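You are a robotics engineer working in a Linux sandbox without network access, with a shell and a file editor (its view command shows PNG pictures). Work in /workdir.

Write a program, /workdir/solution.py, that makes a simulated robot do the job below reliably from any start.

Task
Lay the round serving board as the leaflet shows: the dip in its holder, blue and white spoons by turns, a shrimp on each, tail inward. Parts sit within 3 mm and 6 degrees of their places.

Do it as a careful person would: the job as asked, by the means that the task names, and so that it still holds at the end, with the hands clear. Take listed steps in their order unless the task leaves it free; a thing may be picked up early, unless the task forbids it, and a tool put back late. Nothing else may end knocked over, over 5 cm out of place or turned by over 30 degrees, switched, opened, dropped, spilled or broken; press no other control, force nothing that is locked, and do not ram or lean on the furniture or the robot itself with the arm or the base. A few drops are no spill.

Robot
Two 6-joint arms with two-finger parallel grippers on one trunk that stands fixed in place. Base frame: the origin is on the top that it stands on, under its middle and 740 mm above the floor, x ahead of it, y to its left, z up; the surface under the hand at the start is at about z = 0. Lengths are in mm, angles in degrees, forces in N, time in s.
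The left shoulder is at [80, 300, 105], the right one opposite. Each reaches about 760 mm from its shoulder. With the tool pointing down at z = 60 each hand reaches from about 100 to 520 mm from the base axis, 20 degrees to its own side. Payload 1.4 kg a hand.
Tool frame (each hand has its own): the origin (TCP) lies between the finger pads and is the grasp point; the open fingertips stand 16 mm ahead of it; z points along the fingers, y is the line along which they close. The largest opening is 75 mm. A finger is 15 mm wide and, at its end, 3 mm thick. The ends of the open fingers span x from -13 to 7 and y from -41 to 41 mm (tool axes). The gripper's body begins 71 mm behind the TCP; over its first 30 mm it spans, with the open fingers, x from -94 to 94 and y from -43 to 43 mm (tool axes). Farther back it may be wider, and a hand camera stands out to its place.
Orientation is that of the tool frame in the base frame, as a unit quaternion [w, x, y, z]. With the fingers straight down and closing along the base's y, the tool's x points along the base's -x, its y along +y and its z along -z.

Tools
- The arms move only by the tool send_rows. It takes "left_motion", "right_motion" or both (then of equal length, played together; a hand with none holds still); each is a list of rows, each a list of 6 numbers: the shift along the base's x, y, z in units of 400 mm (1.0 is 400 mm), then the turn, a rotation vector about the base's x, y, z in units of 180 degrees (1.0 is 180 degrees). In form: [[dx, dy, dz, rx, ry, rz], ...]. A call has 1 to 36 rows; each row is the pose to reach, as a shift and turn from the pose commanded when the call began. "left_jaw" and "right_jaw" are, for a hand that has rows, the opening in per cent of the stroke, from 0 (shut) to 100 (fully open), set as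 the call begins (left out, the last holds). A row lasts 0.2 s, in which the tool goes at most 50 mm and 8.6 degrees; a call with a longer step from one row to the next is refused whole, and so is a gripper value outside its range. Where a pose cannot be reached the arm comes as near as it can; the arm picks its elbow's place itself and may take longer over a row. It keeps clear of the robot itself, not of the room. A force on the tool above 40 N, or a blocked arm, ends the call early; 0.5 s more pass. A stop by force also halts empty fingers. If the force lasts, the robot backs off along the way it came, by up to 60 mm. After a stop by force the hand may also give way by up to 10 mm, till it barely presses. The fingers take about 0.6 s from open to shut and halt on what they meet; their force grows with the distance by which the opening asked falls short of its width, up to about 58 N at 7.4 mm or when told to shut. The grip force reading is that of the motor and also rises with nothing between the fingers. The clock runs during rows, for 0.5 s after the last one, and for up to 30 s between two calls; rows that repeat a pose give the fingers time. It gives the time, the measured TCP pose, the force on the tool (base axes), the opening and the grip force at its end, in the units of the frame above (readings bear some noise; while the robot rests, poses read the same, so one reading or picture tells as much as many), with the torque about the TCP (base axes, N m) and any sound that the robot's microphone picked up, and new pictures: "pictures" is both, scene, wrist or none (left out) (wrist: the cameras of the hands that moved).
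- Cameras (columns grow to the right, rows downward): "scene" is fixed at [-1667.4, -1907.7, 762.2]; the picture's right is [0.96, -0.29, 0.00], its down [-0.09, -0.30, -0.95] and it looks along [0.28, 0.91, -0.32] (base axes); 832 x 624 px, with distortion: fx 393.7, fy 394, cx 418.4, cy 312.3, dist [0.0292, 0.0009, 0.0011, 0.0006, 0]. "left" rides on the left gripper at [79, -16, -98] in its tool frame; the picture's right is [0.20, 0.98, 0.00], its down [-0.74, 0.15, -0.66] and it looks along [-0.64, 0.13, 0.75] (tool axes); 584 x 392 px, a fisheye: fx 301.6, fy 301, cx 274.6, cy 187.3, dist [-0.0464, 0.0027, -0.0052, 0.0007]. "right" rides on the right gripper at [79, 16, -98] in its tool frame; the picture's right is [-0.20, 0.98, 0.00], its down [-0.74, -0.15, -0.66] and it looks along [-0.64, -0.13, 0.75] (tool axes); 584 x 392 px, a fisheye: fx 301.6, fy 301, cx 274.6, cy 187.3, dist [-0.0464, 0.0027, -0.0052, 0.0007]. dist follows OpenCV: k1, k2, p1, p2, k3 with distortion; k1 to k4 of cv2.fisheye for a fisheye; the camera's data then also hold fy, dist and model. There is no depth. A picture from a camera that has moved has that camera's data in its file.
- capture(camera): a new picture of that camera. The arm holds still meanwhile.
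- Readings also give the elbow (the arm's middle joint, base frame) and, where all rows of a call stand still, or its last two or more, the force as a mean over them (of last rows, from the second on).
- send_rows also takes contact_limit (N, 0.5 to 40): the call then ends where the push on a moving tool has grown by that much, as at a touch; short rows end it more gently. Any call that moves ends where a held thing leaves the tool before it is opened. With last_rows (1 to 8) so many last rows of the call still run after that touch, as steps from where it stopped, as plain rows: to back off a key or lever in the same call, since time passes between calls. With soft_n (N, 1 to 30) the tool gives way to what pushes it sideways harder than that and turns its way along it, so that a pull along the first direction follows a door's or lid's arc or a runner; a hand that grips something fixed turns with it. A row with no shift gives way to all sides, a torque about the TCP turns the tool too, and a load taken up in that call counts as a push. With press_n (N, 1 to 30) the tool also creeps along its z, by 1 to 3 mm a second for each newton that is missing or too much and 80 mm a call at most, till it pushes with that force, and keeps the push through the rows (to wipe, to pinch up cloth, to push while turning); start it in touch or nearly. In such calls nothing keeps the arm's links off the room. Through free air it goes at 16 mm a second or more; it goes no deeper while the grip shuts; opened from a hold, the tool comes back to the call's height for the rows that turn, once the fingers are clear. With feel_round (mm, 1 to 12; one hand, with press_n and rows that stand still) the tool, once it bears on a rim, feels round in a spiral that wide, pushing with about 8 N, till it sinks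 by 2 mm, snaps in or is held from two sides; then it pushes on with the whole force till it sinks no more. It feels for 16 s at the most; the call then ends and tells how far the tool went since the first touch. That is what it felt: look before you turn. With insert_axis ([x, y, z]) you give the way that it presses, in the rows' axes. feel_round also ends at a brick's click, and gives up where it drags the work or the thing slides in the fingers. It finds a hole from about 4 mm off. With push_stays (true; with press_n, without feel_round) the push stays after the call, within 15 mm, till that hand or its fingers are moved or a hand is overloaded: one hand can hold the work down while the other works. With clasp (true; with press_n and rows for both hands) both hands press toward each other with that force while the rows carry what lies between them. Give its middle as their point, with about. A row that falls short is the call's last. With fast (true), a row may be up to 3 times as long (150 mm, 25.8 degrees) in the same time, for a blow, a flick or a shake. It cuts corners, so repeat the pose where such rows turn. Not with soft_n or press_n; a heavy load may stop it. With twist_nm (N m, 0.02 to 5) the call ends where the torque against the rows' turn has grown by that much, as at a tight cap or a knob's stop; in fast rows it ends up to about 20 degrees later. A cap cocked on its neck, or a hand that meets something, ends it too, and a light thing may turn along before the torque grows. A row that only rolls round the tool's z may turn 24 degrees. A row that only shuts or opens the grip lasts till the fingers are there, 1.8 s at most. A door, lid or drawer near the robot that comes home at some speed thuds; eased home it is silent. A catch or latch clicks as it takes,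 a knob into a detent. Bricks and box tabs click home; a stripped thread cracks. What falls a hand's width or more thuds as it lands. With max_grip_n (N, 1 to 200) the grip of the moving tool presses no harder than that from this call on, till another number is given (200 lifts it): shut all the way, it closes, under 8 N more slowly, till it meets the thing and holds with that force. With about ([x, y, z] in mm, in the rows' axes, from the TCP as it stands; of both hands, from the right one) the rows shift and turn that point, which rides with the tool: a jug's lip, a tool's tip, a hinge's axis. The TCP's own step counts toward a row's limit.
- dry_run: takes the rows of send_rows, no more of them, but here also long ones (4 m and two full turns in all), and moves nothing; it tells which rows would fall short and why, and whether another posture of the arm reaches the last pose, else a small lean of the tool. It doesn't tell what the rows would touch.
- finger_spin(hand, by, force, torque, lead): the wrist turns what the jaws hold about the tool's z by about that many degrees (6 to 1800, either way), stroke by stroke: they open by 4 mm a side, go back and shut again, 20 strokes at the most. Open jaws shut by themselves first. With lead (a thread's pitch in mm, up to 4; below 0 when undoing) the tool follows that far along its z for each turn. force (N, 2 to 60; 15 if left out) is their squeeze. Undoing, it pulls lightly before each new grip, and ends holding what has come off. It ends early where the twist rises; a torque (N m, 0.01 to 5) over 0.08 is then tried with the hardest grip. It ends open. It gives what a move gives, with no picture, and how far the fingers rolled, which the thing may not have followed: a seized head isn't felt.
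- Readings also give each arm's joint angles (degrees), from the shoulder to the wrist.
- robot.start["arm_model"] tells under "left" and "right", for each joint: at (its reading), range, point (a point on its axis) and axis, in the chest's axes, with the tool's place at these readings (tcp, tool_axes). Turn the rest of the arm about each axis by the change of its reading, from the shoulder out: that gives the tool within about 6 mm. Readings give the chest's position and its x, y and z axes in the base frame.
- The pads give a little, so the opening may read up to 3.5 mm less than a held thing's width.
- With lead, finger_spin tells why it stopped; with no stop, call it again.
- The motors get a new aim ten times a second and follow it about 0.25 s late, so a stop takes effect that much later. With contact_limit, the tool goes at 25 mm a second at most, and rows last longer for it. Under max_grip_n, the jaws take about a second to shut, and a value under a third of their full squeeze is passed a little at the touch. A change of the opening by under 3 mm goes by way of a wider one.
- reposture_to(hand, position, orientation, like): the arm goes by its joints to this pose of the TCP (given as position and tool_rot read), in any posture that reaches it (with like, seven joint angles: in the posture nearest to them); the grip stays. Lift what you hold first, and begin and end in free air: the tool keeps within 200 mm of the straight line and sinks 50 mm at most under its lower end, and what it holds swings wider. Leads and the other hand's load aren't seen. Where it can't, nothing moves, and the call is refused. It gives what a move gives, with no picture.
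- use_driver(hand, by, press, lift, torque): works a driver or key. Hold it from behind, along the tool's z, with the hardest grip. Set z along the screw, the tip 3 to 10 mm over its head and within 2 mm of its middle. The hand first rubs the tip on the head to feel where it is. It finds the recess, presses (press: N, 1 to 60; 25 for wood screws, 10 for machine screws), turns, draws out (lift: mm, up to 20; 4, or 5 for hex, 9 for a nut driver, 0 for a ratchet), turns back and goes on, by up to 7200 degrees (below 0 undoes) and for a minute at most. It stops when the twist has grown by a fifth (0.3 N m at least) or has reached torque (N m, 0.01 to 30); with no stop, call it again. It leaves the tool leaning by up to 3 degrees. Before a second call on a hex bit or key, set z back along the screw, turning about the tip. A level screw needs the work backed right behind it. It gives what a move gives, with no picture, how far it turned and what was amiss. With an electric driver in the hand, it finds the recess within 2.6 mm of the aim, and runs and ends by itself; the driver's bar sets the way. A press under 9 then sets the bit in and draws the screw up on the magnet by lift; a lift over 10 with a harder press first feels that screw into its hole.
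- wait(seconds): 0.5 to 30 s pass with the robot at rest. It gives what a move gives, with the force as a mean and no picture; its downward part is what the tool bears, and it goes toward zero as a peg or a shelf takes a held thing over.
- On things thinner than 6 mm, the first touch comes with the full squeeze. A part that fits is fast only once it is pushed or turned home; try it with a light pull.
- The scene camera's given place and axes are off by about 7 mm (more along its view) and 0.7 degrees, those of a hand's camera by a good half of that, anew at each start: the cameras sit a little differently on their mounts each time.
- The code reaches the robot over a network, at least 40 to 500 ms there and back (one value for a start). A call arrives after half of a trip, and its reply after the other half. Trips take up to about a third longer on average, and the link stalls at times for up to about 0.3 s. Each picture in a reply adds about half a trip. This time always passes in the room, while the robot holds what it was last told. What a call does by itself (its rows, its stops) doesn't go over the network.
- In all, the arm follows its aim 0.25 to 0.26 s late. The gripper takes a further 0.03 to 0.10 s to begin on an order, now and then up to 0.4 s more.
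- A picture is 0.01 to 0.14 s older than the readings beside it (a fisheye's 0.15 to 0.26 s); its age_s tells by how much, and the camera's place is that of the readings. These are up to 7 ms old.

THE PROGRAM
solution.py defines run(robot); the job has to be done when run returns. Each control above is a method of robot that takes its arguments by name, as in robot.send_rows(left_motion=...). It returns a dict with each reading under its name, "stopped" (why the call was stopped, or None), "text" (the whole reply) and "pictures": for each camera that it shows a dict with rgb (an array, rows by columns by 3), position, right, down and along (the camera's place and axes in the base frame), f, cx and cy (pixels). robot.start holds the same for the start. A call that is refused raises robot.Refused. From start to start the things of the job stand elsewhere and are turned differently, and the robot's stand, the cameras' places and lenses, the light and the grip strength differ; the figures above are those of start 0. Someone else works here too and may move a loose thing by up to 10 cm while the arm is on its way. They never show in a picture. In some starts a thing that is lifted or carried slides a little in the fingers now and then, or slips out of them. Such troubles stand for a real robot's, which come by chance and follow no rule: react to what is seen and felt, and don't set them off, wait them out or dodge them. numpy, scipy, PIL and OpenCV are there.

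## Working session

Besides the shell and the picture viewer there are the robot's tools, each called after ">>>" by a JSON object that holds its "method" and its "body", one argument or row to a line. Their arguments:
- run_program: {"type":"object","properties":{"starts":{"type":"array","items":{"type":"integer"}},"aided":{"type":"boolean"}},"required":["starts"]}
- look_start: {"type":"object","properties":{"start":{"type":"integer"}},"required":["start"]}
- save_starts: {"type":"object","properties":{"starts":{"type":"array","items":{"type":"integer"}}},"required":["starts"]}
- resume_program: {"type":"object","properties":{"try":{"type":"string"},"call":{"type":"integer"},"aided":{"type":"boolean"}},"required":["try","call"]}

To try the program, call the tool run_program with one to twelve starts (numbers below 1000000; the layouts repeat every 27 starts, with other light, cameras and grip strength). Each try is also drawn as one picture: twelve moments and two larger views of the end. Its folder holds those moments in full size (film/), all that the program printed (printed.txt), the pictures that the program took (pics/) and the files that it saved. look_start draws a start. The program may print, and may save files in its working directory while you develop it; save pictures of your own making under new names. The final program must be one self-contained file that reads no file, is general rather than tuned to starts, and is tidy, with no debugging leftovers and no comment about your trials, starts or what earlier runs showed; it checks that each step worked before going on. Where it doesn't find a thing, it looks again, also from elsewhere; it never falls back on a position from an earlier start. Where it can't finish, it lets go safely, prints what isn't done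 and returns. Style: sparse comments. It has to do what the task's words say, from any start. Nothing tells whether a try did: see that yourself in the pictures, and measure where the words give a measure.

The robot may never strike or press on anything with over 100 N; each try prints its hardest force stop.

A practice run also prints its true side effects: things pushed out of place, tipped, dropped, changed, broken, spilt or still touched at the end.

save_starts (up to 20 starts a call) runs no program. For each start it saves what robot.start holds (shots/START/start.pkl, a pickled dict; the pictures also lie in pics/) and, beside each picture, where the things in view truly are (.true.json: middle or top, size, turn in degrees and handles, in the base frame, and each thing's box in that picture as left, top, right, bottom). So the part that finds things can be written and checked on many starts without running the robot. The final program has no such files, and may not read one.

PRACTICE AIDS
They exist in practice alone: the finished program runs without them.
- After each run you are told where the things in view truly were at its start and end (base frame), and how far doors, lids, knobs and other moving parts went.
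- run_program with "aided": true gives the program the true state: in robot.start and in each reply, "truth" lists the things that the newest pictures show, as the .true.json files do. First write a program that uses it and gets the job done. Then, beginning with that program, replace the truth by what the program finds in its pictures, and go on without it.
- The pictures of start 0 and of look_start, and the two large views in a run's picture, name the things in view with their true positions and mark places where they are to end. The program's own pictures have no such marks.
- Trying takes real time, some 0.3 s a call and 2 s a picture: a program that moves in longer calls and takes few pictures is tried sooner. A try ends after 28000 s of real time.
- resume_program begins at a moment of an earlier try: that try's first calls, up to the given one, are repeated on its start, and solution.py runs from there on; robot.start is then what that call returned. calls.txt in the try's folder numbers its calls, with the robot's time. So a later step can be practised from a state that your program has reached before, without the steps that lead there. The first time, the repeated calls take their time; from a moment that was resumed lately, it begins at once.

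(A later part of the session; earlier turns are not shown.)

View /tmp/m.png

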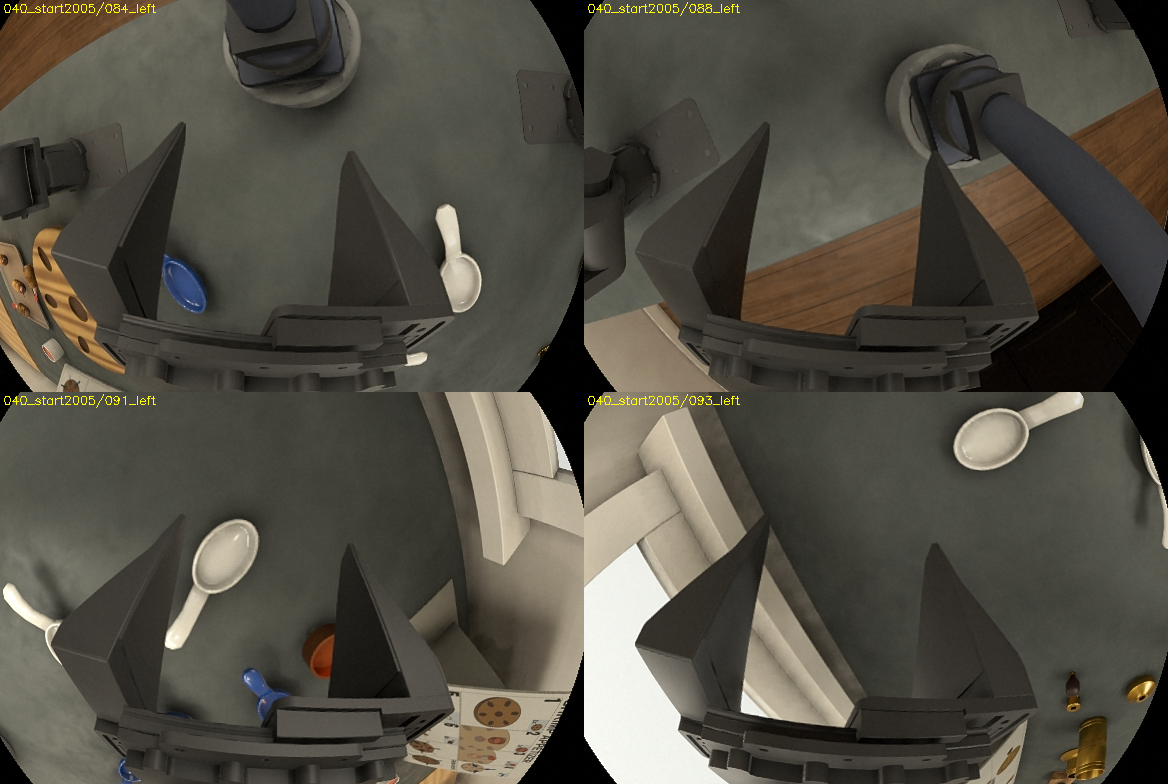

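```bash
cd /workdir; cat src/50_vision.py; grep -n -i -A14 "def leaflet\|def skin" src/40_shapes.py
```

```text
# Pictures

# Lower bounds, upper bounds and their softness, for log brightness, log red/green and
# log green/blue, all taken against the colour of the table.
COLOURS = {
    "table": ((-.9, -.08, -.1), (.35, .1, .12), (.2, .06, .06)),
    "black": ((-9, -.5, -.5), (-.25, .5, .5), (.2, .1, .1)),
    "wood": ((.12, .14, .2), (9, .48, .7), (.3, .1, .15)),
    "white": ((.2, -.12, -.15), (9, .2, .17), (.7, .1, .1)),
    "shaded": ((-1, -.15, -.2), (9, .36, .36), (.2, .1, .1)),
    "china": ((.48, -.12, -.15), (9, .16, .15), (.8, .1, .1)),
    "blue": ((-9, -9, -9), (9, .1, -.22), (.2, .1, .3)),
    "copper": ((-9, .42, 0), (9, 9, 9), (.2, .66, .1)),
    "lip": ((-9, -9, -9), (9, .72, 9), (.2, .6, .1)),
    "crust": ((-9, .22, .48), (9, .62, 9), (.2, .1, .4)),
    "sheen": ((.2, .2, .22), (9, .62, 9), (.2, .1, .1)),
    "flesh": ((-.9, .17, 0), (9, .6, .33), (.5, .1, .1)),
    "tail": ((-1.6, .56, 0), (9, 9, .85), (.2, .3, .1)),
    "red": ((-.2, .56, 0), (9, 9, .85), (.2, .3, .1)),
}


def tones(rgb):
    r, g, b = np.moveaxis(np.log(rgb + .08), -1, 0)
    return np.stack([(r + g) / 2 - .08, r - g, g - b], -1)


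def likeness(tone, bounds):
    inside = np.minimum(tone - bounds[..., 0, :], bounds[..., 1, :] - tone) / bounds[..., 2, :]
    return np.clip(inside.min(-1) + .5, 0, 1)


def sample(image, pixels):
    return cv2.remap(image, pixels.astype(np.float32), None, cv2.INTER_LINEAR)


class View:
    """A picture from an arm's camera. Its slack is what the joints were off when it was taken."""

    def __init__(self, arm, picture):
        self.arm, self.q, self.opening = arm, arm.q + arm.play, arm.opening
        self.rgb = cv2.GaussianBlur(picture["rgb"].astype(np.float32), (0, 0), .6)
        self.stated = np.r_[[picture[key] for key in ("f", "fy", "cx", "cy")], picture["dist"]]
        self.slack = np.zeros(6)
        self.free = np.ones(self.rgb.shape[:2], np.float32)
        self.update()
        self.slope = np.stack([between(self.pose, arm.tool(self.q, cal) @ arm.camera_mount(cal))
                               for cal in arm.cal + .01 * np.eye(17, len(arm.cal))], 1) / .01

    def update(self):
        self.tool = self.arm.tool(self.q + self.slack)
        self.pose = self.tool @ self.arm.camera_mount()
        self.eye = self.pose[:3, 3]
        f, excess, *rest = self.arm.cal[17:]
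        true = self.stated + np.r_[f, f + excess, rest, 0, 0, 0]
        self.focal, self.centre, self.lens = true[:2], true[2:4], np.r_[true[:3:-1], 1]

    def project(self, points):
        v = (points - self.eye) @ self.pose[:3, :3]
        across = np.hypot(v[..., 0], v[..., 1]) + 1e-9
        angle = np.minimum(np.arctan2(across, v[..., 2]), 1.6)
        scale = angle * np.polyval(self.lens, angle**2) / across
        return v[..., :2] * scale[..., None] * self.focal + self.centre

    def hit(self, pixels, height):
        """Where the rays through these pixels meet a level plane."""
        m = (pixels - self.centre) / self.focal
        angle = bent = norm(m, axis=-1, keepdims=True) + 1e-9
        for _ in range(6):
            angle = bent / np.polyval(self.lens, np.minimum(angle, 1.6)**2)
        ray = np.concatenate([m * np.sin(angle) / bent, np.cos(angle)], -1) @ self.pose[:3, :3].T
        return self.eye + ray * (height - self.eye[2]) / np.minimum(ray[..., 2:], -.02)

    def paint(self, image, thing, value):
        for _, points in thing.shape:
            pixels = self.project(apply(thing.pose, points))
            cv2.fillConvexPoly(image, cv2.convexHull(np.round(pixels).astype(np.int32)), value)

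    def mask(self, balls=()):
        """Marks what the lens's edge, the own hand and these balls hide."""
        free = np.zeros(self.rgb.shape[:2], np.uint8)
        cv2.circle(free, np.round(self.centre).astype(int), 300, 1, -1)
        body = [("black", corners([-60, 7], [y, y + 15], [-71, -95])) for y in range(-60, 60, 15)]
        self.paint(free, Thing("hand", self.tool, finger_shape(self.opening) + body), 0)
        for centres, radii in balls:
            ahead = unit(centres - self.eye) @ self.pose[:3, 2] > .3
            sizes = 1.15 * self.focal[0] * radii / norm(centres - self.eye, axis=1)
            for pixel, size in zip(self.project(centres[ahead]), sizes[ahead]):
                cv2.circle(free, np.round(pixel).astype(int), int(size), 0, -1)
        self.free = cv2.erode(free, np.ones((5, 5)), borderValue=0).astype(np.float32)

    def hide(self, thing):
        self.paint(self.free, thing, 0)
        self.free = cv2.erode(self.free, np.ones((3, 3)))

    def shows(self, thing):
        way = thing.middle - self.eye
        if norm(way) > 520 or -way[2] < .4 * norm(way) and norm(way) > 190:
            return False
        return sample(self.free, self.project(apply(thing.pose, thing.points))[None]).mean() > .1

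    def clearness(self, place, size):
        """About 1 for an open, steep view of the place's surroundings from 300 mm."""
        around = place * (1, 1, 0) + ring(size, size, 20) * np.linspace(0, 1, 4)[:, None, None]
        distance = max(norm(place - self.eye), 200)
        return sample(self.free, self.project(around)).mean()**3 * self.eye[2] * 300**2 / distance**3

    def sights(self, things, reach):
        """Sights of the things in view, of which the higher hide the lower."""
        sights, open_to = [], np.ones_like(self.free)
        for thing in sorted(filter(self.shows, things), key=lambda thing: -thing.middle[2]):
            sights.append(Sight(self, thing, reach, self.free * cv2.erode(open_to, np.ones((3, 3)))))
            self.paint(open_to, thing, 0)
        return sights

    def colour_map(self, colour):
        tone = tones(self.rgb / self.arm.grey)
        return likeness(tone, np.float32(COLOURS[colour])) * self.free


def outline(view, thing, count=110):
    """Points on the outline and inner rims: pixels, outward normals, colour bounds, which are inner."""
    points = apply(thing.pose, thing.points)
    ahead = unit(points.mean(0) - view.eye)
    right = unit(np.cross(view.pose[:3, 1], ahead))
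    plane = np.stack([right, np.cross(ahead, right)])
    flat = view.focal[0] * (points - view.eye) @ plane.T / ((points - view.eye) @ ahead)[:, None]
    hulls, begin = [], 0
    for _, piece in thing.shape:
        part = flat[begin:begin + len(piece)].astype(np.float32)
        hulls.append(begin + cv2.convexHull(part, returnPoints=False)[:, 0])
        begin += len(piece)
    sizes = [len(hull) for hull in hulls]
    a, b = np.concatenate(hulls), np.concatenate([np.roll(hull, -1) for hull in hulls])
    side = flat[b] - flat[a]
    out = unit(side[:, ::-1] * (1, -1))
    run = np.r_[0, np.cumsum(norm(side, axis=1) + 1e-9)]
    count = min(count * min(len(hulls), 1.5), run[-1] / 2)
    at = np.interp(np.arange(.5, count - .1) * run[-1] / count, run, np.arange(len(run)))
    k, part = at.astype(int), at[:, None] % 1
    beyond = (flat[a[k]] + part * side[k] + .7 * out[k]) @ out.T - (out * flat[a]).sum(1)
    bare = np.maximum.reduceat(beyond, np.cumsum([0] + sizes[:-1]), axis=1).min(1) > 0
    k, part = k[bare], part[bare]
    points = points[a[k]] * (1 - part) + points[b[k]] * part
    along = side[k] @ plane
    bounds = np.repeat([COLOURS[colour] for colour, _ in thing.shape], sizes, 0)[k]
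    outer = len(points)
    if thing.kind in RIMS and ahead @ thing.pose[:3, 2] < 0:
        colour, rims = RIMS[thing.kind]
        points = np.vstack([points, apply(thing.pose, rims[:, :3])])
        along = np.vstack([along, rims[:, 3:] @ thing.pose[:3, :3].T])
        bounds = np.vstack([bounds, np.broadcast_to(COLOURS[colour], (len(rims), 3, 3))])
    pixels = view.project(points)
    normals = unit((view.project(points + .1 * unit(along)) - pixels)[:, ::-1] * (1, -1))
    keep = points[:, 2] > thing.hidden_below
    if thing.shape is SHAPES["board"]:
        # Its lower edge lies in its own shadow.
        keep = apply(inv(thing.pose), points)[:, 2] > BOARD_TOP - 3
    return points[keep], pixels[keep], normals[keep], bounds[keep], np.flatnonzero(keep) >= outer


# How far outlines stray from the shapes, and the distance from the camera within which the hand casts its shade.
SWELL, ROUGHNESS = .6, {"board": .05, "shrimp": .6}
SHADE = 190


class Sight:
    """The edges that a view shows within reach (pixels) of a thing's outline."""

    def __init__(self, view, thing, reach, free):
        self.view, self.thing = view, thing
        points, pixels, normals, bounds, inner = outline(view, thing)
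        self.share = self.quality = self.count = 0
        if not len(points):
            return
        steps = np.arange(-reach - 4, reach + 4.1, .5)
        strips = pixels[:, None] + normals[:, None] * steps[:, None]
        rgb = sample(view.rgb, strips) / view.arm.grey
        free = sample(free, strips) > .99
        tone = tones(rgb)
        like = gaussian_filter1d(likeness(tone, bounds[:, None]), 1.2, axis=1)
        fall = like[:, 3:-13] - like[:, 13:-3]
        if thing.shape[0][0] == "white" and norm(thing.middle - view.eye) < SHADE:
            # Under the hand, white may be darker than what lies behind it.
            within, beyond = (gaussian_filter1d(tone, 1.2, axis=1)[:, k:k - 16] for k in (4, 12))
            step = np.minimum(1.6 * norm(within - beyond, axis=2), .5)
            fall = np.maximum(fall, likeness(within, np.array(COLOURS["shaded"])) * step)
        if thing.kind == "shrimp" and thing.pose[2, 3] < 25 and norm(thing.middle - view.eye) < SHADE:
            # Seen at a flat angle, the crust may shine pale.
            like = gaussian_filter1d(likeness(tone, np.array(COLOURS["sheen"])), 1.2, axis=1)
            fall = np.maximum(fall, .4 * (like[:, 3:-13] - like[:, 13:-3]))
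        fall *= free[:, 4:-12] & free[:, 12:-4]
        change = norm(gaussian_filter1d(rgb, 1.2, axis=1, order=1), axis=2)
        peak = (change[:, 8:-8] >= change[:, 7:-9]) & (change[:, 8:-8] > change[:, 9:-7])
        score = np.where(peak & (fall > .22), fall * np.sqrt(change[:, 8:-8]), 0)
        j = score.argmax(1) + 8
        before, top, after = (change[np.arange(len(j)), j + d] for d in (-1, 0, 1))
        offset = steps[j] + .25 * (before - after) / np.minimum(before - 2 * top + after, -1e-9)
        middle = len(steps) // 2
        seen = free[:, middle - 4:middle + 5].all(1)
        found = seen & (score.max(1) > 0)
        pixels_per_mm = view.focal[0] / norm(points - view.eye, axis=1)
        noise = np.hypot(.3, ROUGHNESS.get(thing.kind, .25) * pixels_per_mm)
        telling = ~inner | (thing.kind == "board")
        self.share, self.count = seen[telling].sum() / max(telling.sum(), 1), found.sum()
        self.quality = (found & (abs(offset) < 1 + 1.5 * noise))[telling].sum() / max(seen[telling].sum(), 12)
        wall = ((view.project(points - (0, 0, 2.5)) - pixels) * normals).sum(1) * inner * (thing.kind != "holder")
        noise = norm([noise, np.maximum(wall, 0), .1 / (top + .01)], axis=0)
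        self.points = apply(inv(thing.pose), points[found])
        self.normals, self.noise = normals[found], np.hypot(noise[found], (reach - 2) / 3)
        self.edges = (pixels + normals * offset[:, None])[found]

    def equations(self, origin):
        """Weighted misses, and their slopes for a nudge about the origin and for the calibration."""
        view, points = self.view, apply(self.thing.pose, self.points)
        probes = view.project(points + .01 * np.eye(4, 3, -1)[:, None])
        miss = ((probes - self.edges) * self.normals).sum(-1)
        push, miss = (miss[1:] - miss[0]).T / .01, miss[0]
        by_thing, by_eye = (np.c_[push, np.radians(np.cross(points - o, push))] for o in (origin, view.eye))
        ray = (probes[0] - view.centre) / view.focal
        wider = (ray * self.normals).sum(1)
        by_lens = np.c_[wider, ray[:, 1] * self.normals[:, 1], self.normals, wider * (ray**2).sum(1) * view.focal[0]]
        independent = min(1, (100 if self.thing.kind == "board" else 25) / self.count)
        weight = np.sqrt(independent / (self.noise**2 + .5 * miss**2))
        rows = weight[:, None] * np.c_[miss, by_thing, -by_eye @ view.slope, by_lens]
        if self.thing.kind in PARTS:
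            # Light and blur swell or shrink an outline as a whole; that says little of distance.
            swell = SWELL * weight
            rows -= np.outer(unit(swell), unit(swell) @ rows) * (1 - 1 / np.hypot(1, norm(swell)))
        return rows[:, 0], rows[:, 1:7], rows[:, 7:]


SLACK = np.array([.12, .08, .08, .12, .12, .12])
RIGID = np.full(6, 1e-3)


def spread(thing, across, height, tilt, yaw):
    """How far a thing's pose may be off: along, across and up, and turned about these."""
    roll = tilt * (4 if thing.kind == "shrimp" else 1)
    return np.array([across, across, height, roll, tilt, .01 if thing.kind in ROUND and thing.fall != 90 else yaw])


def lying(thing):
    return spread(thing, 30, 2 if thing.kind == "shrimp" else .05, .05, 30)


def adjust(views, spreads, reaches=(6, 3, 2), arms=(), slack=SLACK):
    """Fits things ({thing: spread of its pose}), views and the arms' calibration to the edges."""
    sigma = {**spreads, **{view: slack for view in views}, **{arm: CAL_SPREAD for arm in arms}}
    ends = np.cumsum([len(s) for s in sigma.values()])
    index = {key: np.arange(end - len(sigma[key]), end) for key, end in zip(sigma, ends)}
    prior = np.concatenate(list(sigma.values()))**-2.0
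    x = np.concatenate([np.zeros(6 * len(spreads))] + [view.slack for view in views]
                       + [arm.cal - CAL_MEAN for arm in arms])
    guess = {thing: thing.pose for thing in spreads}
    axes = {thing: np.kron(np.eye(2), turn(2, yaw_of(thing.pose))[:3, :3]) for thing in spreads}
    carrier = {rider: thing for thing in spreads for rider in thing.riders} | {thing: thing for thing in spreads}
    for reach in reaches:
        sights = [sight for view in views for sight in view.sights(carrier, reach)]
        for _ in range(2):
            normal, pull = np.diag(prior), prior * x
            for sight in sights:
                if sight.count < 10 or reach < 3 and sight.quality < .3:
                    continue
                view, thing = sight.view, carrier[sight.thing]
                miss, by_thing, by_cal = sight.equations(thing.pose[:3, 3])
                at = np.r_[index[thing], index[view], index.get(view.arm, [])].astype(int)
                slope = np.c_[by_thing @ axes[thing], by_cal[:, :6], by_cal][:, :len(at)]
                normal[np.ix_(at, at)] += slope.T @ slope
                pull[at] += slope.T @ miss
            x = x - np.linalg.solve(normal, pull)
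            for thing in spreads:
                thing.move(nudge(guess[thing], axes[thing] @ x[index[thing]]))
            for arm in arms:
                arm.cal = CAL_MEAN + x[index[arm]]
            for view in views:
                view.slack = x[index[view]]
                view.update()
    return sights


def track(views, thing, home, spread, reaches=(8, 4, 2)):
    """Fits a resting thing to views from one descent, and puts it where the newest sees it."""
    view = views[-1]
    thing.move(home)
    sights = adjust(views[:-1][:2] + [view], {thing: spread}, reaches)
    thing.move(view.arm.tool(view.q) @ inv(view.tool) @ thing.pose)
    return [sight for sight in sights if sight.view is view]


def align(view, thing, evidence, reach, step=2):
    """Slides the thing, level, to where its outline best parts its colours from others."""
    _, pixels, normals, bounds, inner = outline(view, thing, 40)
    if thing.kind in PARTS:
        pixels, normals, bounds = pixels[~inner], normals[~inner], bounds[~inner]
    grid = np.arange(-reach, reach + 1, step)
    moves = corners(grid, grid, [0])[:, None, :2]
    score = np.zeros(len(moves))
    for colour, image in evidence.items():
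        own = (bounds == COLOURS[colour]).all((1, 2))
        if own.any():
            within, beyond = (sample(image, moves + pixels[own] + d * normals[own]) for d in (-3, 3))
            score += (within * (sample(view.free, moves + pixels[own] + 3 * normals[own]) - beyond)).sum(1)
    middle = thing.middle
    spot = view.hit(view.project(middle) + moves[score.argmax(), 0], middle[2])
    thing.pose = shift(*(spot - middle)) @ thing.pose
    return score.max() / max(len(pixels), 1)


def evidence_for(view, kind):
    return {colour: cv2.GaussianBlur(view.colour_map(colour), (0, 0), 1.2)
            for colour in {colour for colour, _ in SHAPES[kind]}}


CELL = 4.0


def cells(x0, x1, y0, y1):
    return np.stack(np.meshgrid(np.arange(x0, x1, CELL), np.arange(y0, y1, CELL), [0.0], indexing="ij"), -1)[:, :, 0]


TABLE = cells(-160, 720, -1020, 1020)


def top_view(views, area, colour, height):
    """How much the views show this colour over the cells: on average, and at the most."""
    total, weights, most = np.zeros((3,) + area.shape[:2])
    for view in views:
        way = area + (0, 0, height) - view.eye
        near = (norm(way, axis=2) < 560) & (-way[..., 2] > .33 * norm(way, axis=2))
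        pixels = np.full(area.shape[:2] + (2,), -9.0)
        pixels[near] = view.project(view.eye + way[near])
        near &= sample(view.free, pixels) > .99
        like = likeness(tones(sample(view.rgb, pixels)[near] / view.arm.grey), np.array(COLOURS[colour]))
        weight = -way[near, 2] * (300 / norm(way[near], axis=1))**3 / 300
        total[near] += weight * like
        weights[near] += weight
        most[near] = np.maximum(most[near], like)
    return total / (weights + .02), most


# The colour by which a thing is first noticed, the height where it shows and half its width.
PATCHES = {
    "board": ("wood", 23, 120), "holder": ("copper", 22, 28), "dip": ("red", 36, 18),
    "blue spoon": ("blue", 16, 24), "white spoon": ("china", 16, 24), "shrimp": ("crust", 16, 16),
}


def patches(views, area, kind):
    """Places where the thing's colour stands out, the clearest first."""
    colour, height, size = PATCHES[kind]
    mean, _ = top_view(views, area, colour, height)
    inner, outer = (cv2.GaussianBlur(mean, (0, 0), f * size / CELL) for f in (.5, 1.3))
    contrast = inner - outer
    peaks = (contrast >= cv2.dilate(contrast, np.ones((9, 9)))) & (contrast > .08)
    return area[peaks][np.argsort(-contrast[peaks])]


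def agreement(sights, *things):
    """How well the outlines of these things were found, over all views that show them."""
    sights = [sight for sight in sights if sight.thing in things]
    weights = [s.share**2 * (250 / norm(s.view.eye - s.thing.middle))**2 for s in sights]
    return np.dot(weights, [s.quality for s in sights]) / (sum(weights) + .05)


def try_out(views, thing, spread, reaches=(6, 3, 2)):
    """Fits one thing, leaving the views as they are. Returns its agreement."""
    return agreement(adjust([copy.copy(view) for view in views], {thing: spread}, reaches), thing, *thing.riders)


def turn_over(views, shrimp):
    """Tries a shrimp on each of its ten flat sides, both ways round. Returns the best agreement."""
    known, fits = shrimp.pose, []
    for heading, roll in itertools.product((0, 180), range(-144, 181, 36)):
        shrimp.pose = known @ turn(0, -roll_of(known)) @ turn(2, heading) @ turn(0, roll)
        odd = abs(roll) / 2400 + .03 * (norm(between(known, shrimp.pose)[3:]) > 20)
        fits.append((try_out(views, shrimp, spread(shrimp, 8, 2, 1, 8), (8, 4, 2)), odd, shrimp.pose))
    score, _, shrimp.pose = max(fits, key=lambda fit: fit[0] - fit[1])
    return score


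def sauce_on_top(views, dip):
    """Of the cup's two poses with this outline, the one whose top is the red end."""
    votes = 0
    for view in views:
        facing = unit(view.eye - dip.middle) @ dip.pose[:3, 2]
        pixels = view.project(apply(dip.pose, ring(8, 8, 41 * (facing > 0))))[None]
        redness = np.clip(tones(sample(view.rgb, pixels) / view.arm.grey)[..., 1] - .25, -.2, .2)
        votes += (facing - np.clip(facing, -.3, .3)) * redness.mean() * view.clearness(dip.middle, 25)
    return dip.pose if votes >= 0 else dip.pose @ shift(z=42) @ DOWN


def recognise(views, kind, place, fall):
    """The best fit of a part of this kind near the place, and its agreement."""
    views = sorted(views, key=lambda view: -view.clearness(place, 2 * PATCHES[kind][2]))[:6]
    evidence = evidence_for(views[0], kind)
    trials = [Thing(kind, shift(*place) @ turn(2, heading) @ resting(kind, fall))
              for heading in ([0] if kind in ROUND and fall != 90 else range(0, 360, 15))]
    reach = 2 * int(2600 / max(norm(place - views[0].eye), 150))
    scores = np.array([align(views[0], trial, evidence, reach) for trial in trials])
    scores[(scores < np.roll(scores, 1)) | (scores < np.roll(scores, -1))] = 0
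    trials = [trials[k] for k in np.argsort(-scores)[:3] if scores[k] > max(.1, .6 * scores.max())]
    best, most = None, 0
    # On the table a part is taken to lie flat, unless it fits much better leaning.
    for rise, trial in itertools.product((-6, 6) if place[2] else (None, 0, 12), trials):
        if rise is not None and most > .75:
            break
        thing = copy.copy(trial)
        ray = views[0].eye - thing.middle
        thing.pose = shift(*ray / ray[2] * (rise or 0)) @ thing.pose
        align(views[0], thing, evidence, 6, 1)
        try_out(views[:1], thing, lying(thing), (8, 4))
        if rise is None:
            score = try_out(views, thing, lying(thing))
        else:
            score = try_out(views, thing, spread(thing, 30, 10, 12, 30), (12, 8, 5, 3, 2)) - .1
            score *= apply(thing.pose, thing.points)[:, 2].min() > -6
        if score > most:
            best, most = thing, score
        if kind == "shrimp" and .4 < score < .86 and views[0].clearness(place, 30) > .7:
            thing = copy.copy(thing)
            turn_over(views[:3], thing)
            score = try_out(views, thing, spread(thing, 8, 2, 1, 8)) - (.08 if rise is None else .14)
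            if score > most:
                best, most = thing, score
    return best, most


def board_in(view, guesses):
    """The board's pose as this view alone shows it, or None."""
    evidence = evidence_for(view, "board")
    board = max((Thing("board", pose) for pose in guesses), key=lambda b: align(view, b, evidence, 48, 3))
    sights = adjust([view], {board: np.array([30, 30, 30, 4, 4, 10])}, (12, 8, 5, 3, 2), slack=RIGID)
    return board.pose if sights and sights[0].quality > .7 and sights[0].share > .35 else None


def spot_board(views):
    for place in patches(views, TABLE, "board")[:6]:
        for view in sorted(views, key=lambda view: -view.clearness(place, BOARD_RADIUS))[:3]:
            pose = board_in(view, shift(*place) @ turn(2, np.arange(0, 60, 6)))
            if pose is not None:
                return shift(*pose[:2, 3]) @ turn(2, yaw_of(pose))
    return None


def find_leaflets(bare, views):
    """Leaflets, from their long, straight front edges on the table."""
    white = cv2.GaussianBlur(top_view(views, TABLE, "white", 0)[0], (0, 0), .8)
    before, behind = np.roll(white, 1, 0), np.roll(white, -1, 0)
    edge = np.sqrt(np.clip((behind - np.maximum(before, .25)) / .25, 0, 1.3)) * (np.roll(bare, 3, 0) > .5)
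    window, headings, scores = cells(-80, 81, -260, 261), np.arange(-12, 13), []
    for heading in headings:
        x, y, _ = np.moveaxis(window @ turn(2, heading)[:3, :3], -1, 0)
        line = np.maximum(1 - abs(x) / CELL, 0) * CELL / 420
        scores.append(cv2.filter2D(edge - bare * (edge < .4), -1, line * (abs(y) < 210))
                      - cv2.filter2D(edge, -1, line * (abs(y) > 210)))
    best, leaflets = np.max(scores, 0) * (abs(TABLE[..., 0] - 480) < 200), []
    while best.max() > .25:
        at = np.unravel_index(best.argmax(), best.shape)
        leaflets.append(Thing("leaflet", shift(*TABLE[at]) @ turn(2, headings[np.argmax(scores, 0)[at]])))
        leaflets[-1].score = best.max()
        best[norm((TABLE - TABLE[at]) * (1.5, 1, 1), axis=2) < 420] = 0
    return leaflets
79:def skin(kind):
80-    """Points that cover a thing's surface."""
81-    step = {"board": 7.0, "leaflet": 12.0}.get(kind, 4.0)
82-    cover = []
83-    for _, points in SHAPES[kind]:
84-        grid = corners(*(np.arange(lo, hi + step, step) for lo, hi in zip(points.min(0), points.max(0))))
85-        faces = ConvexHull(points).equations
86-        depth = grid @ faces[:, :3].T + faces[:, 3]
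87-        near = abs(depth.max(1)) <= step / 2
88-        cover += [points, (grid - depth.max(1)[:, None] * faces[depth.argmax(1), :3])[near]]
89-    return np.vstack(cover)
90-
91-
92-def resting(kind, tilt=0):
93-    """The pose of a part that touches the table, tipped by this angle."""
```

```bash
cd /workdir; cat src/10_geometry.py | head -30; cat src/20_kinematics.py; sed -n 1,78p src/40_shapes.py; cat dev/build.sh; ls dev; cat dev/t2.py | head -50
```

```text
"""Lays the round serving board: holder, dip, blue spoons, white spoons, shrimps.

The arms first look over the table and calibrate themselves on what they see. Each part is then
found by its outline, carried level, measured in the fingers, set down and checked.
Lengths are in mm, angles in degrees; a pose is a 4 x 4 matrix.
"""
import contextlib
import copy
import functools
import itertools

import cv2
import numpy as np
from scipy.ndimage import gaussian_filter1d
from scipy.optimize import least_squares, linear_sum_assignment
from scipy.spatial import ConvexHull, cKDTree
from scipy.spatial.transform import Rotation

norm = np.linalg.norm
inv = np.linalg.inv
RANDOM = np.random.default_rng(0)


class Trouble(Exception):
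    """A step did not work out."""


class Astray(Trouble):
    """A thing is not where it was taken to be."""

# Kinematics, in the frame of an arm's foot at shoulder height

UPPER, FORE, FORE_RISE, WRIST, CRANK, HAND = 264.0, 245.0, 60.0, 74.0, 44.0, 166.3
JOINT_MIN = np.array([-148, -88, -62, -88, -88, -118.0])
JOINT_MAX = np.array([148, 118, 85, 88, 88, 118.0])
DOWN = turn(1, 180)
STROKE = 75.0


def links(q):
    """Poses of upper arm, forearm, wrist and tool."""
    q = np.moveaxis(np.asarray(q, float), -1, 0)
    upper = turn(2, q[0]) @ shift(20) @ turn(1, q[1])
    fore = upper @ shift(z=UPPER) @ turn(1, q[2])
    wrist = fore @ shift(FORE, 0, FORE_RISE) @ turn(1, q[3])
    roll = wrist @ shift(WRIST) @ turn(2, q[4]) @ turn(0, q[5])
    return upper, fore, wrist, roll @ (shift(HAND, 0, -CRANK) @ turn(1, 90))


def wrist_centre(tool):
    return tool[..., :3, 3] - CRANK * tool[..., :3, 0] - HAND * tool[..., :3, 2]


def joints_for(tool):
    """Joint angles for tool poses, NaN beyond reach."""
    w = wrist_centre(tool)
    swing = bearing(w[..., 1], w[..., 0])
    m = turn(2, -swing) @ tool @ turn(1, -90)
    pitch = np.arctan2(-m[..., 2, 0], m[..., 0, 0])
    r = np.hypot(w[..., 0], w[..., 1]) - 20 - WRIST * np.cos(pitch)
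    z = w[..., 2] + WRIST * np.sin(pitch)
    fore, span = np.hypot(FORE, FORE_RISE), np.hypot(r, z)
    with np.errstate(invalid="ignore"):
        lean = np.arccos((UPPER**2 + span**2 - fore**2) / (2 * UPPER * span))
        bend = np.arccos((span**2 - UPPER**2 - fore**2) / (2 * UPPER * fore))
    shoulder = bearing(r, z) - np.degrees(lean)
    elbow = np.degrees(bend) - bearing(FORE, FORE_RISE)
    side = np.degrees(np.arcsin(np.clip(m[..., 1, 0], -1, 1)))
    roll = bearing(-m[..., 1, 2], m[..., 1, 1])
    return np.stack([swing, shoulder, elbow, np.degrees(pitch) - shoulder - elbow, side, roll], -1)


def joint_room(q):
    """Degrees left to the nearest joint stop or to a stretched elbow."""
    return np.nan_to_num(np.minimum(q - JOINT_MIN, JOINT_MAX - q).min(-1), nan=-90)


def to_polar(tool):
    """Wrist bearing and radius, tool height, tool yaw against the arm, tool pitch and roll."""
    w = wrist_centre(tool)
    swing = bearing(w[1], w[0])
    yaw, pitch, roll = Rotation.from_matrix((tool @ DOWN)[:3, :3]).as_euler("ZYX", degrees=True)
    return np.array([swing, np.hypot(w[0], w[1]), tool[2, 3], wrap(yaw - swing), pitch, roll])


def from_polar(polar):
    swing, radius, height, yaw, pitch, roll = np.moveaxis(polar, -1, 0)
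    tool = turn(2, swing + yaw) @ turn(1, pitch) @ turn(0, roll) @ DOWN
    w = wrist_centre(tool)
    a = np.radians(swing)
    return shift(radius * np.cos(a) - w[..., 0], radius * np.sin(a) - w[..., 1], height) @ tool


def beads(a, b, count):
    """Balls (x, y, z, radius) strung from a to b."""
    return np.linspace(a, b, count)


UPPER_BALLS = beads((0, 0, 0, 38), (0, 0, UPPER, 36), 12)
FORE_BALLS = np.vstack([[(25, 0, 30, 42)], beads((60, 0, 60, 36), (FORE, 0, 60, 34), 7)])
WRIST_BALLS = np.array([(37, 0, 0, 33), (40, 0, 40, 26), (74, 0, 45, 31), (74, 0, 72, 33)])


def hand_balls(opening, sign):
    finger = np.vstack([
        beads((-5, 1.3, 10.5, 2.5), (4, 1.3, 10.5, 2.5), 3),
        beads((-12, 2, 3, 3), (4, 2, 3, 3), 4),
        beads((-22, 3.5, -9, 4), (3, 3.5, -9, 4), 4),
        beads((-32, 6, -23, 6), (1, 6, -23, 6), 4),
        beads((-48, 10, -40, 9), (-1, 10, -40, 9), 4),
        beads((-87, 14, -63, 12), (-3, 14, -63, 12), 6)]) + (0, opening / 2, 0, 0)
    side = np.vstack([finger, beads((-80, 30, -82, 15), (-8, 30, -82, 15), 4)])
    return np.vstack([side, side * (1, -1, 1, 1),
                      beads((-44, 0, -105, 32), (-44, 0, -HAND, 32), 3),
                      beads((0, 0, -125, 9), (60, -12 * sign, -116, 9), 4),
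                      [(87, -17 * sign, -108, 21)]])


# The things: convex pieces, each with the colour that it shows at its outline

BOARD_RADIUS, BOARD_TOP, SEAT_RING, SEAT_FLOOR = 135.0, 23.0, 98.0, 17.0


def ring(a, b, z, count=36):
    t = np.linspace(0, 2 * np.pi, count, endpoint=False)
    return np.stack([a * np.cos(t), b * np.sin(t), np.full(count, z)], 1)


def lathe(profile, stretch=1.0, count=36):
    return np.vstack([ring(stretch * r, r, z, count) for r, z in profile])


def roll_shape(sections):
    return np.vstack([ring(r, .93 * r, x, 20)[:, [2, 0, 1]] + (0, 0, z) for x, r, z in sections])


def corners(*axes):
    return np.array(list(itertools.product(*axes)), float)


def spoon_shape(colour):
    bowl = np.vstack([ring(*size) for size in (
        (33, 21.9, 19.5), (33.2, 22, 18.3), (31.1, 20.2, 10.8), (27.6, 17.5, 6.8), (22, 13.2, 0))])
    handle = [corners([x], [-y, y], [z - 2.1, z]) for x, y, z in (
        (31, 7.7, 17.7), (42, 6.9, 24.9), (52, 6.7, 30.3), (62, 7.3, 33),
        (72, 8.2, 34), (81, 8.2, 32.9), (84.8, 3.2, 33.2))]
    return [(colour, bowl)] + [(colour, np.vstack(pair)) for pair in zip(handle, handle[1:])]


def shrimp_shape():
    body = roll_shape([(-22, 11.1, 0), (-16, 13.5, 0), (16, 13.3, 0), (22, 10.8, 0)])
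    neck = roll_shape([(-21, 7.9, -.4), (-35, 3.5, 6.9)])
    fin = np.array([(x, y, 6.7 - .49 * (x + 35) + z) for z in (-.8, .8) for x, y in (
        (-34, 0), (-35, 3.1), (-41, 7.8), (-46.1, 8.9), (-49.2, 6), (-47.7, 0))])
    return [("crust", body), ("flesh", neck), ("tail", fin), ("tail", fin * (1, -1, 1))]


def finger_shape(opening):
    cuts = [np.vstack([corners([x0], [y, y0], [z]), corners([x1], [y, y1], [z])])
            for z, x0, x1, y, y0, y1 in (
                (13.05, -3.8, 3.8, 0, 2, 2), (12.05, -7.1, 6.3, 0, 2.6, 2.6),
                (-13.15, -28.7, 5.6, .7, 6.7, 7.4), (-55.15, -66.3, 6, 3.5, 22, 24.5),
                (-72, -100, 7, 3.5, 24, 27))]
    return [("black", (np.vstack(piece) + (0, opening / 2, 0)) * (1, side, 1))
            for side in (-1, 1) for piece in (cuts[:3], cuts[2:])]


def rim(a, b, z, poses=np.eye(4)):
    """Points on the edge of a hollow, and directions along it."""
    along = ring(-b, -a, 0) @ turn(2, 90)[:3, :3] @ np.swapaxes(poses[..., :3, :3], -1, -2)
    return np.c_[apply(poses, ring(a, b, z)).reshape(-1, 3), along.reshape(-1, 3)]


RIMS = {
    "board": ("wood", np.vstack([rim(23.5, 23.5, BOARD_TOP),
                                 rim(23.35, 14.5, BOARD_TOP, turn(2, 60 * np.arange(6)) @ shift(SEAT_RING))])),
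    "holder": ("lip", rim(25.5, 25.5, 27.8)),
    "dip": ("white", rim(21.65, 21.65, 41)),
}
SHAPES = {
    "board": [("wood", lathe([(134.7, BOARD_TOP - 1.15), (134.7, 0)], count=120))],
    "leaflet": [("white", np.vstack([corners([-6, 190], [-220, 220], [0]), corners([184], [-220, 220], [265])]))],
    "holder": [("copper", lathe([(28.7, 27.8), (28.1, 7)])), ("copper", lathe([(21, 7), (21, .8)]))],
    "dip": [("white", lathe([(24.3, 41), (24.1, 1.4)]))],
    "blue spoon": spoon_shape("blue"),
    "white spoon": spoon_shape("white"),
    "shrimp": shrimp_shape(),
}
PARTS = {"holder": 1, "dip": 1, "blue spoon": 3, "white spoon": 3, "shrimp": 6}
REST_HEIGHT = {"shrimp": 13.5}
ROUND = ("holder", "dip")
# The tilts at which a part can come to lie after a fall.
FALLS = {"holder": (90, 180), "dip": (90, 180), "blue spoon": (172,), "white spoon": (172,)}


@functools.cache
cd /workdir && cat src/[1-8]0*.py dev/notes.py dev/rec.py > solution.py && python -m py_compile solution.py && rm -rf __pycache__
a.py
b.py
b1.py
b2.pkl
b2.py
b3.pkl
b3.py
b4.py
b5.py
b6.py
b7.py
b8.py
base.py
build.sh
c1.py
c2.py
c3.py
c4.py
c5.py
close.pkl
col.pkl
d1.py
d2.py
d3.py
e1.py
e2.py
e3.py
e4.py
e5.py
e6.py
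e7.py
e8.py
e9.py
ed.py
ev.py
ex1.py
ex10.py
ex11.py
ex2.py
ex3.py
ex4.py
ex5.py
ex6.py
ex7.py
ex8.py
ex9.py
f1.py
f2.py
fake.py
final.py
fk.sh
fk2.py
g1.py
g2.py
g3.py
g_012_start39.pkl
g_012_start40.pkl
g_012_start46.pkl
g_012_start53.pkl
g_014_start3.pkl
g_014_start6.pkl
g_015_start0.pkl
g_015_start10.pkl
g_015_start31.pkl
g_015_start38.pkl
h1.py
h2.py
h3.py
h4.py
j1.py
j10.py
j2.py
j3.py
j4.py
j5.py
j6.py
j7.py
j8.py
j9.py
k1.py
k2.py
kin.py
l1.py
l2.py
l3.py
layouts.py
leaf.py
leaf2.py
lg.py
m1.py
mont.py
n1.py
n2.py
near.py
notes.py
nt.sh
p1.py
p2.py
p3.py
p4.py
p5.py
pv.py
q1.py
q2.py
q3.py
r1.py
rec.py
rep.sh
s1.py
s2.py
s3.py
s39.pkl
s4.py
s40.pkl
s46.pkl
s5.py
s53.pkl
s6.py
s7.py
s8.py
sc.py
scenes
st.py
sv.py
sy.pkl
t1.py
t2.py
t3.py
t4.py
t5.py
t6.py
t7.py
t8.py
tr.py
u1.py
u2.py
u3.py
u4.py
u5.py
util.py
v1.py
v2.py
v3.py
v4.py
v5.py
w1.py
w2.py
w3.py
w4.py
w5.py
w6.py
w7.py
w8.py
w9.py
from sv import *
import re
def scene(run):
    n=survey_end(run);S,V,L=views_of(run,n);views=list(V.values())
    for l in open(f'/workdir/runs/{run}/notes.txt'):
        m=re.match(r'\[\d+ \d+s\]    ([a-z ]+) \[(.*?)\] (\S+)',l)
        if m:
            t=Thing(m[1],shift(*map(float,m[2].split()))@turn(2,float(m[3])))
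            if m[1]=='board': S.board=t
            else: S.parts.append(t)
    S.chart(views);return S,views
if __name__=='__main__':
    S,views=scene('031_start113')
    m=mosaic(views,TABLE).copy()
    for p in S.clutter:
        i,j=np.round((p-TABLE[0,0])/CELL).astype(int)[:2];m[i,j]=(255,0,0)
    cv2.imwrite('../view/m.png',cv2.resize(m[::-1,::-1,::-1],None,fx=2,fy=2,interpolation=0))
    p=max(S.of('white spoon'),key=lambda p:p.pose[0,3])
    print(S.takes(p,True).min(1));S.parts=[p];print(S.takes(p,True).min(1))
    print(S.choose_grip(p,2))
    S.clutter=np.zeros((1,3));print(S.takes(p,True).min(1))
```

>>> {"method": "save_starts", "body": {
  "starts": [2000,2002,2003,2005,2007,2009,2011,2012,2013,2015,2018,2022,1010]
}}

```text
shots/2000: start.pkl, pics/000_scene.true.json, pics/000_right.true.json, pics/000_left.true.json
shots/2002: start.pkl, pics/000_scene.true.json, pics/000_right.true.json, pics/000_left.true.json
shots/2003: start.pkl, pics/000_scene.true.json, pics/000_right.true.json, pics/000_left.true.json
shots/2005: start.pkl, pics/000_scene.true.json, pics/000_right.true.json, pics/000_left.true.json
shots/2007: start.pkl, pics/000_scene.true.json, pics/000_right.true.json, pics/000_left.true.json
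shots/2009: start.pkl, pics/000_scene.true.json, pics/000_right.true.json, pics/000_left.true.json
shots/2011: start.pkl, pics/000_scene.true.json, pics/000_right.true.json, pics/000_left.true.json
shots/2012: start.pkl, pics/000_scene.true.json, pics/000_right.true.json, pics/000_left.true.json
shots/2013: start.pkl, pics/000_scene.true.json, pics/000_right.true.json, pics/000_left.true.json
shots/2015: start.pkl, pics/000_scene.true.json, pics/000_right.true.json, pics/000_left.true.json
shots/2018: start.pkl, pics/000_scene.true.json, pics/000_right.true.json, pics/000_left.true.json
shots/2022: start.pkl, pics/000_scene.true.json, pics/000_right.true.json, pics/000_left.true.json
shots/1010: start.pkl, pics/000_scene.true.json, pics/000_right.true.json, pics/000_left.true.json
```

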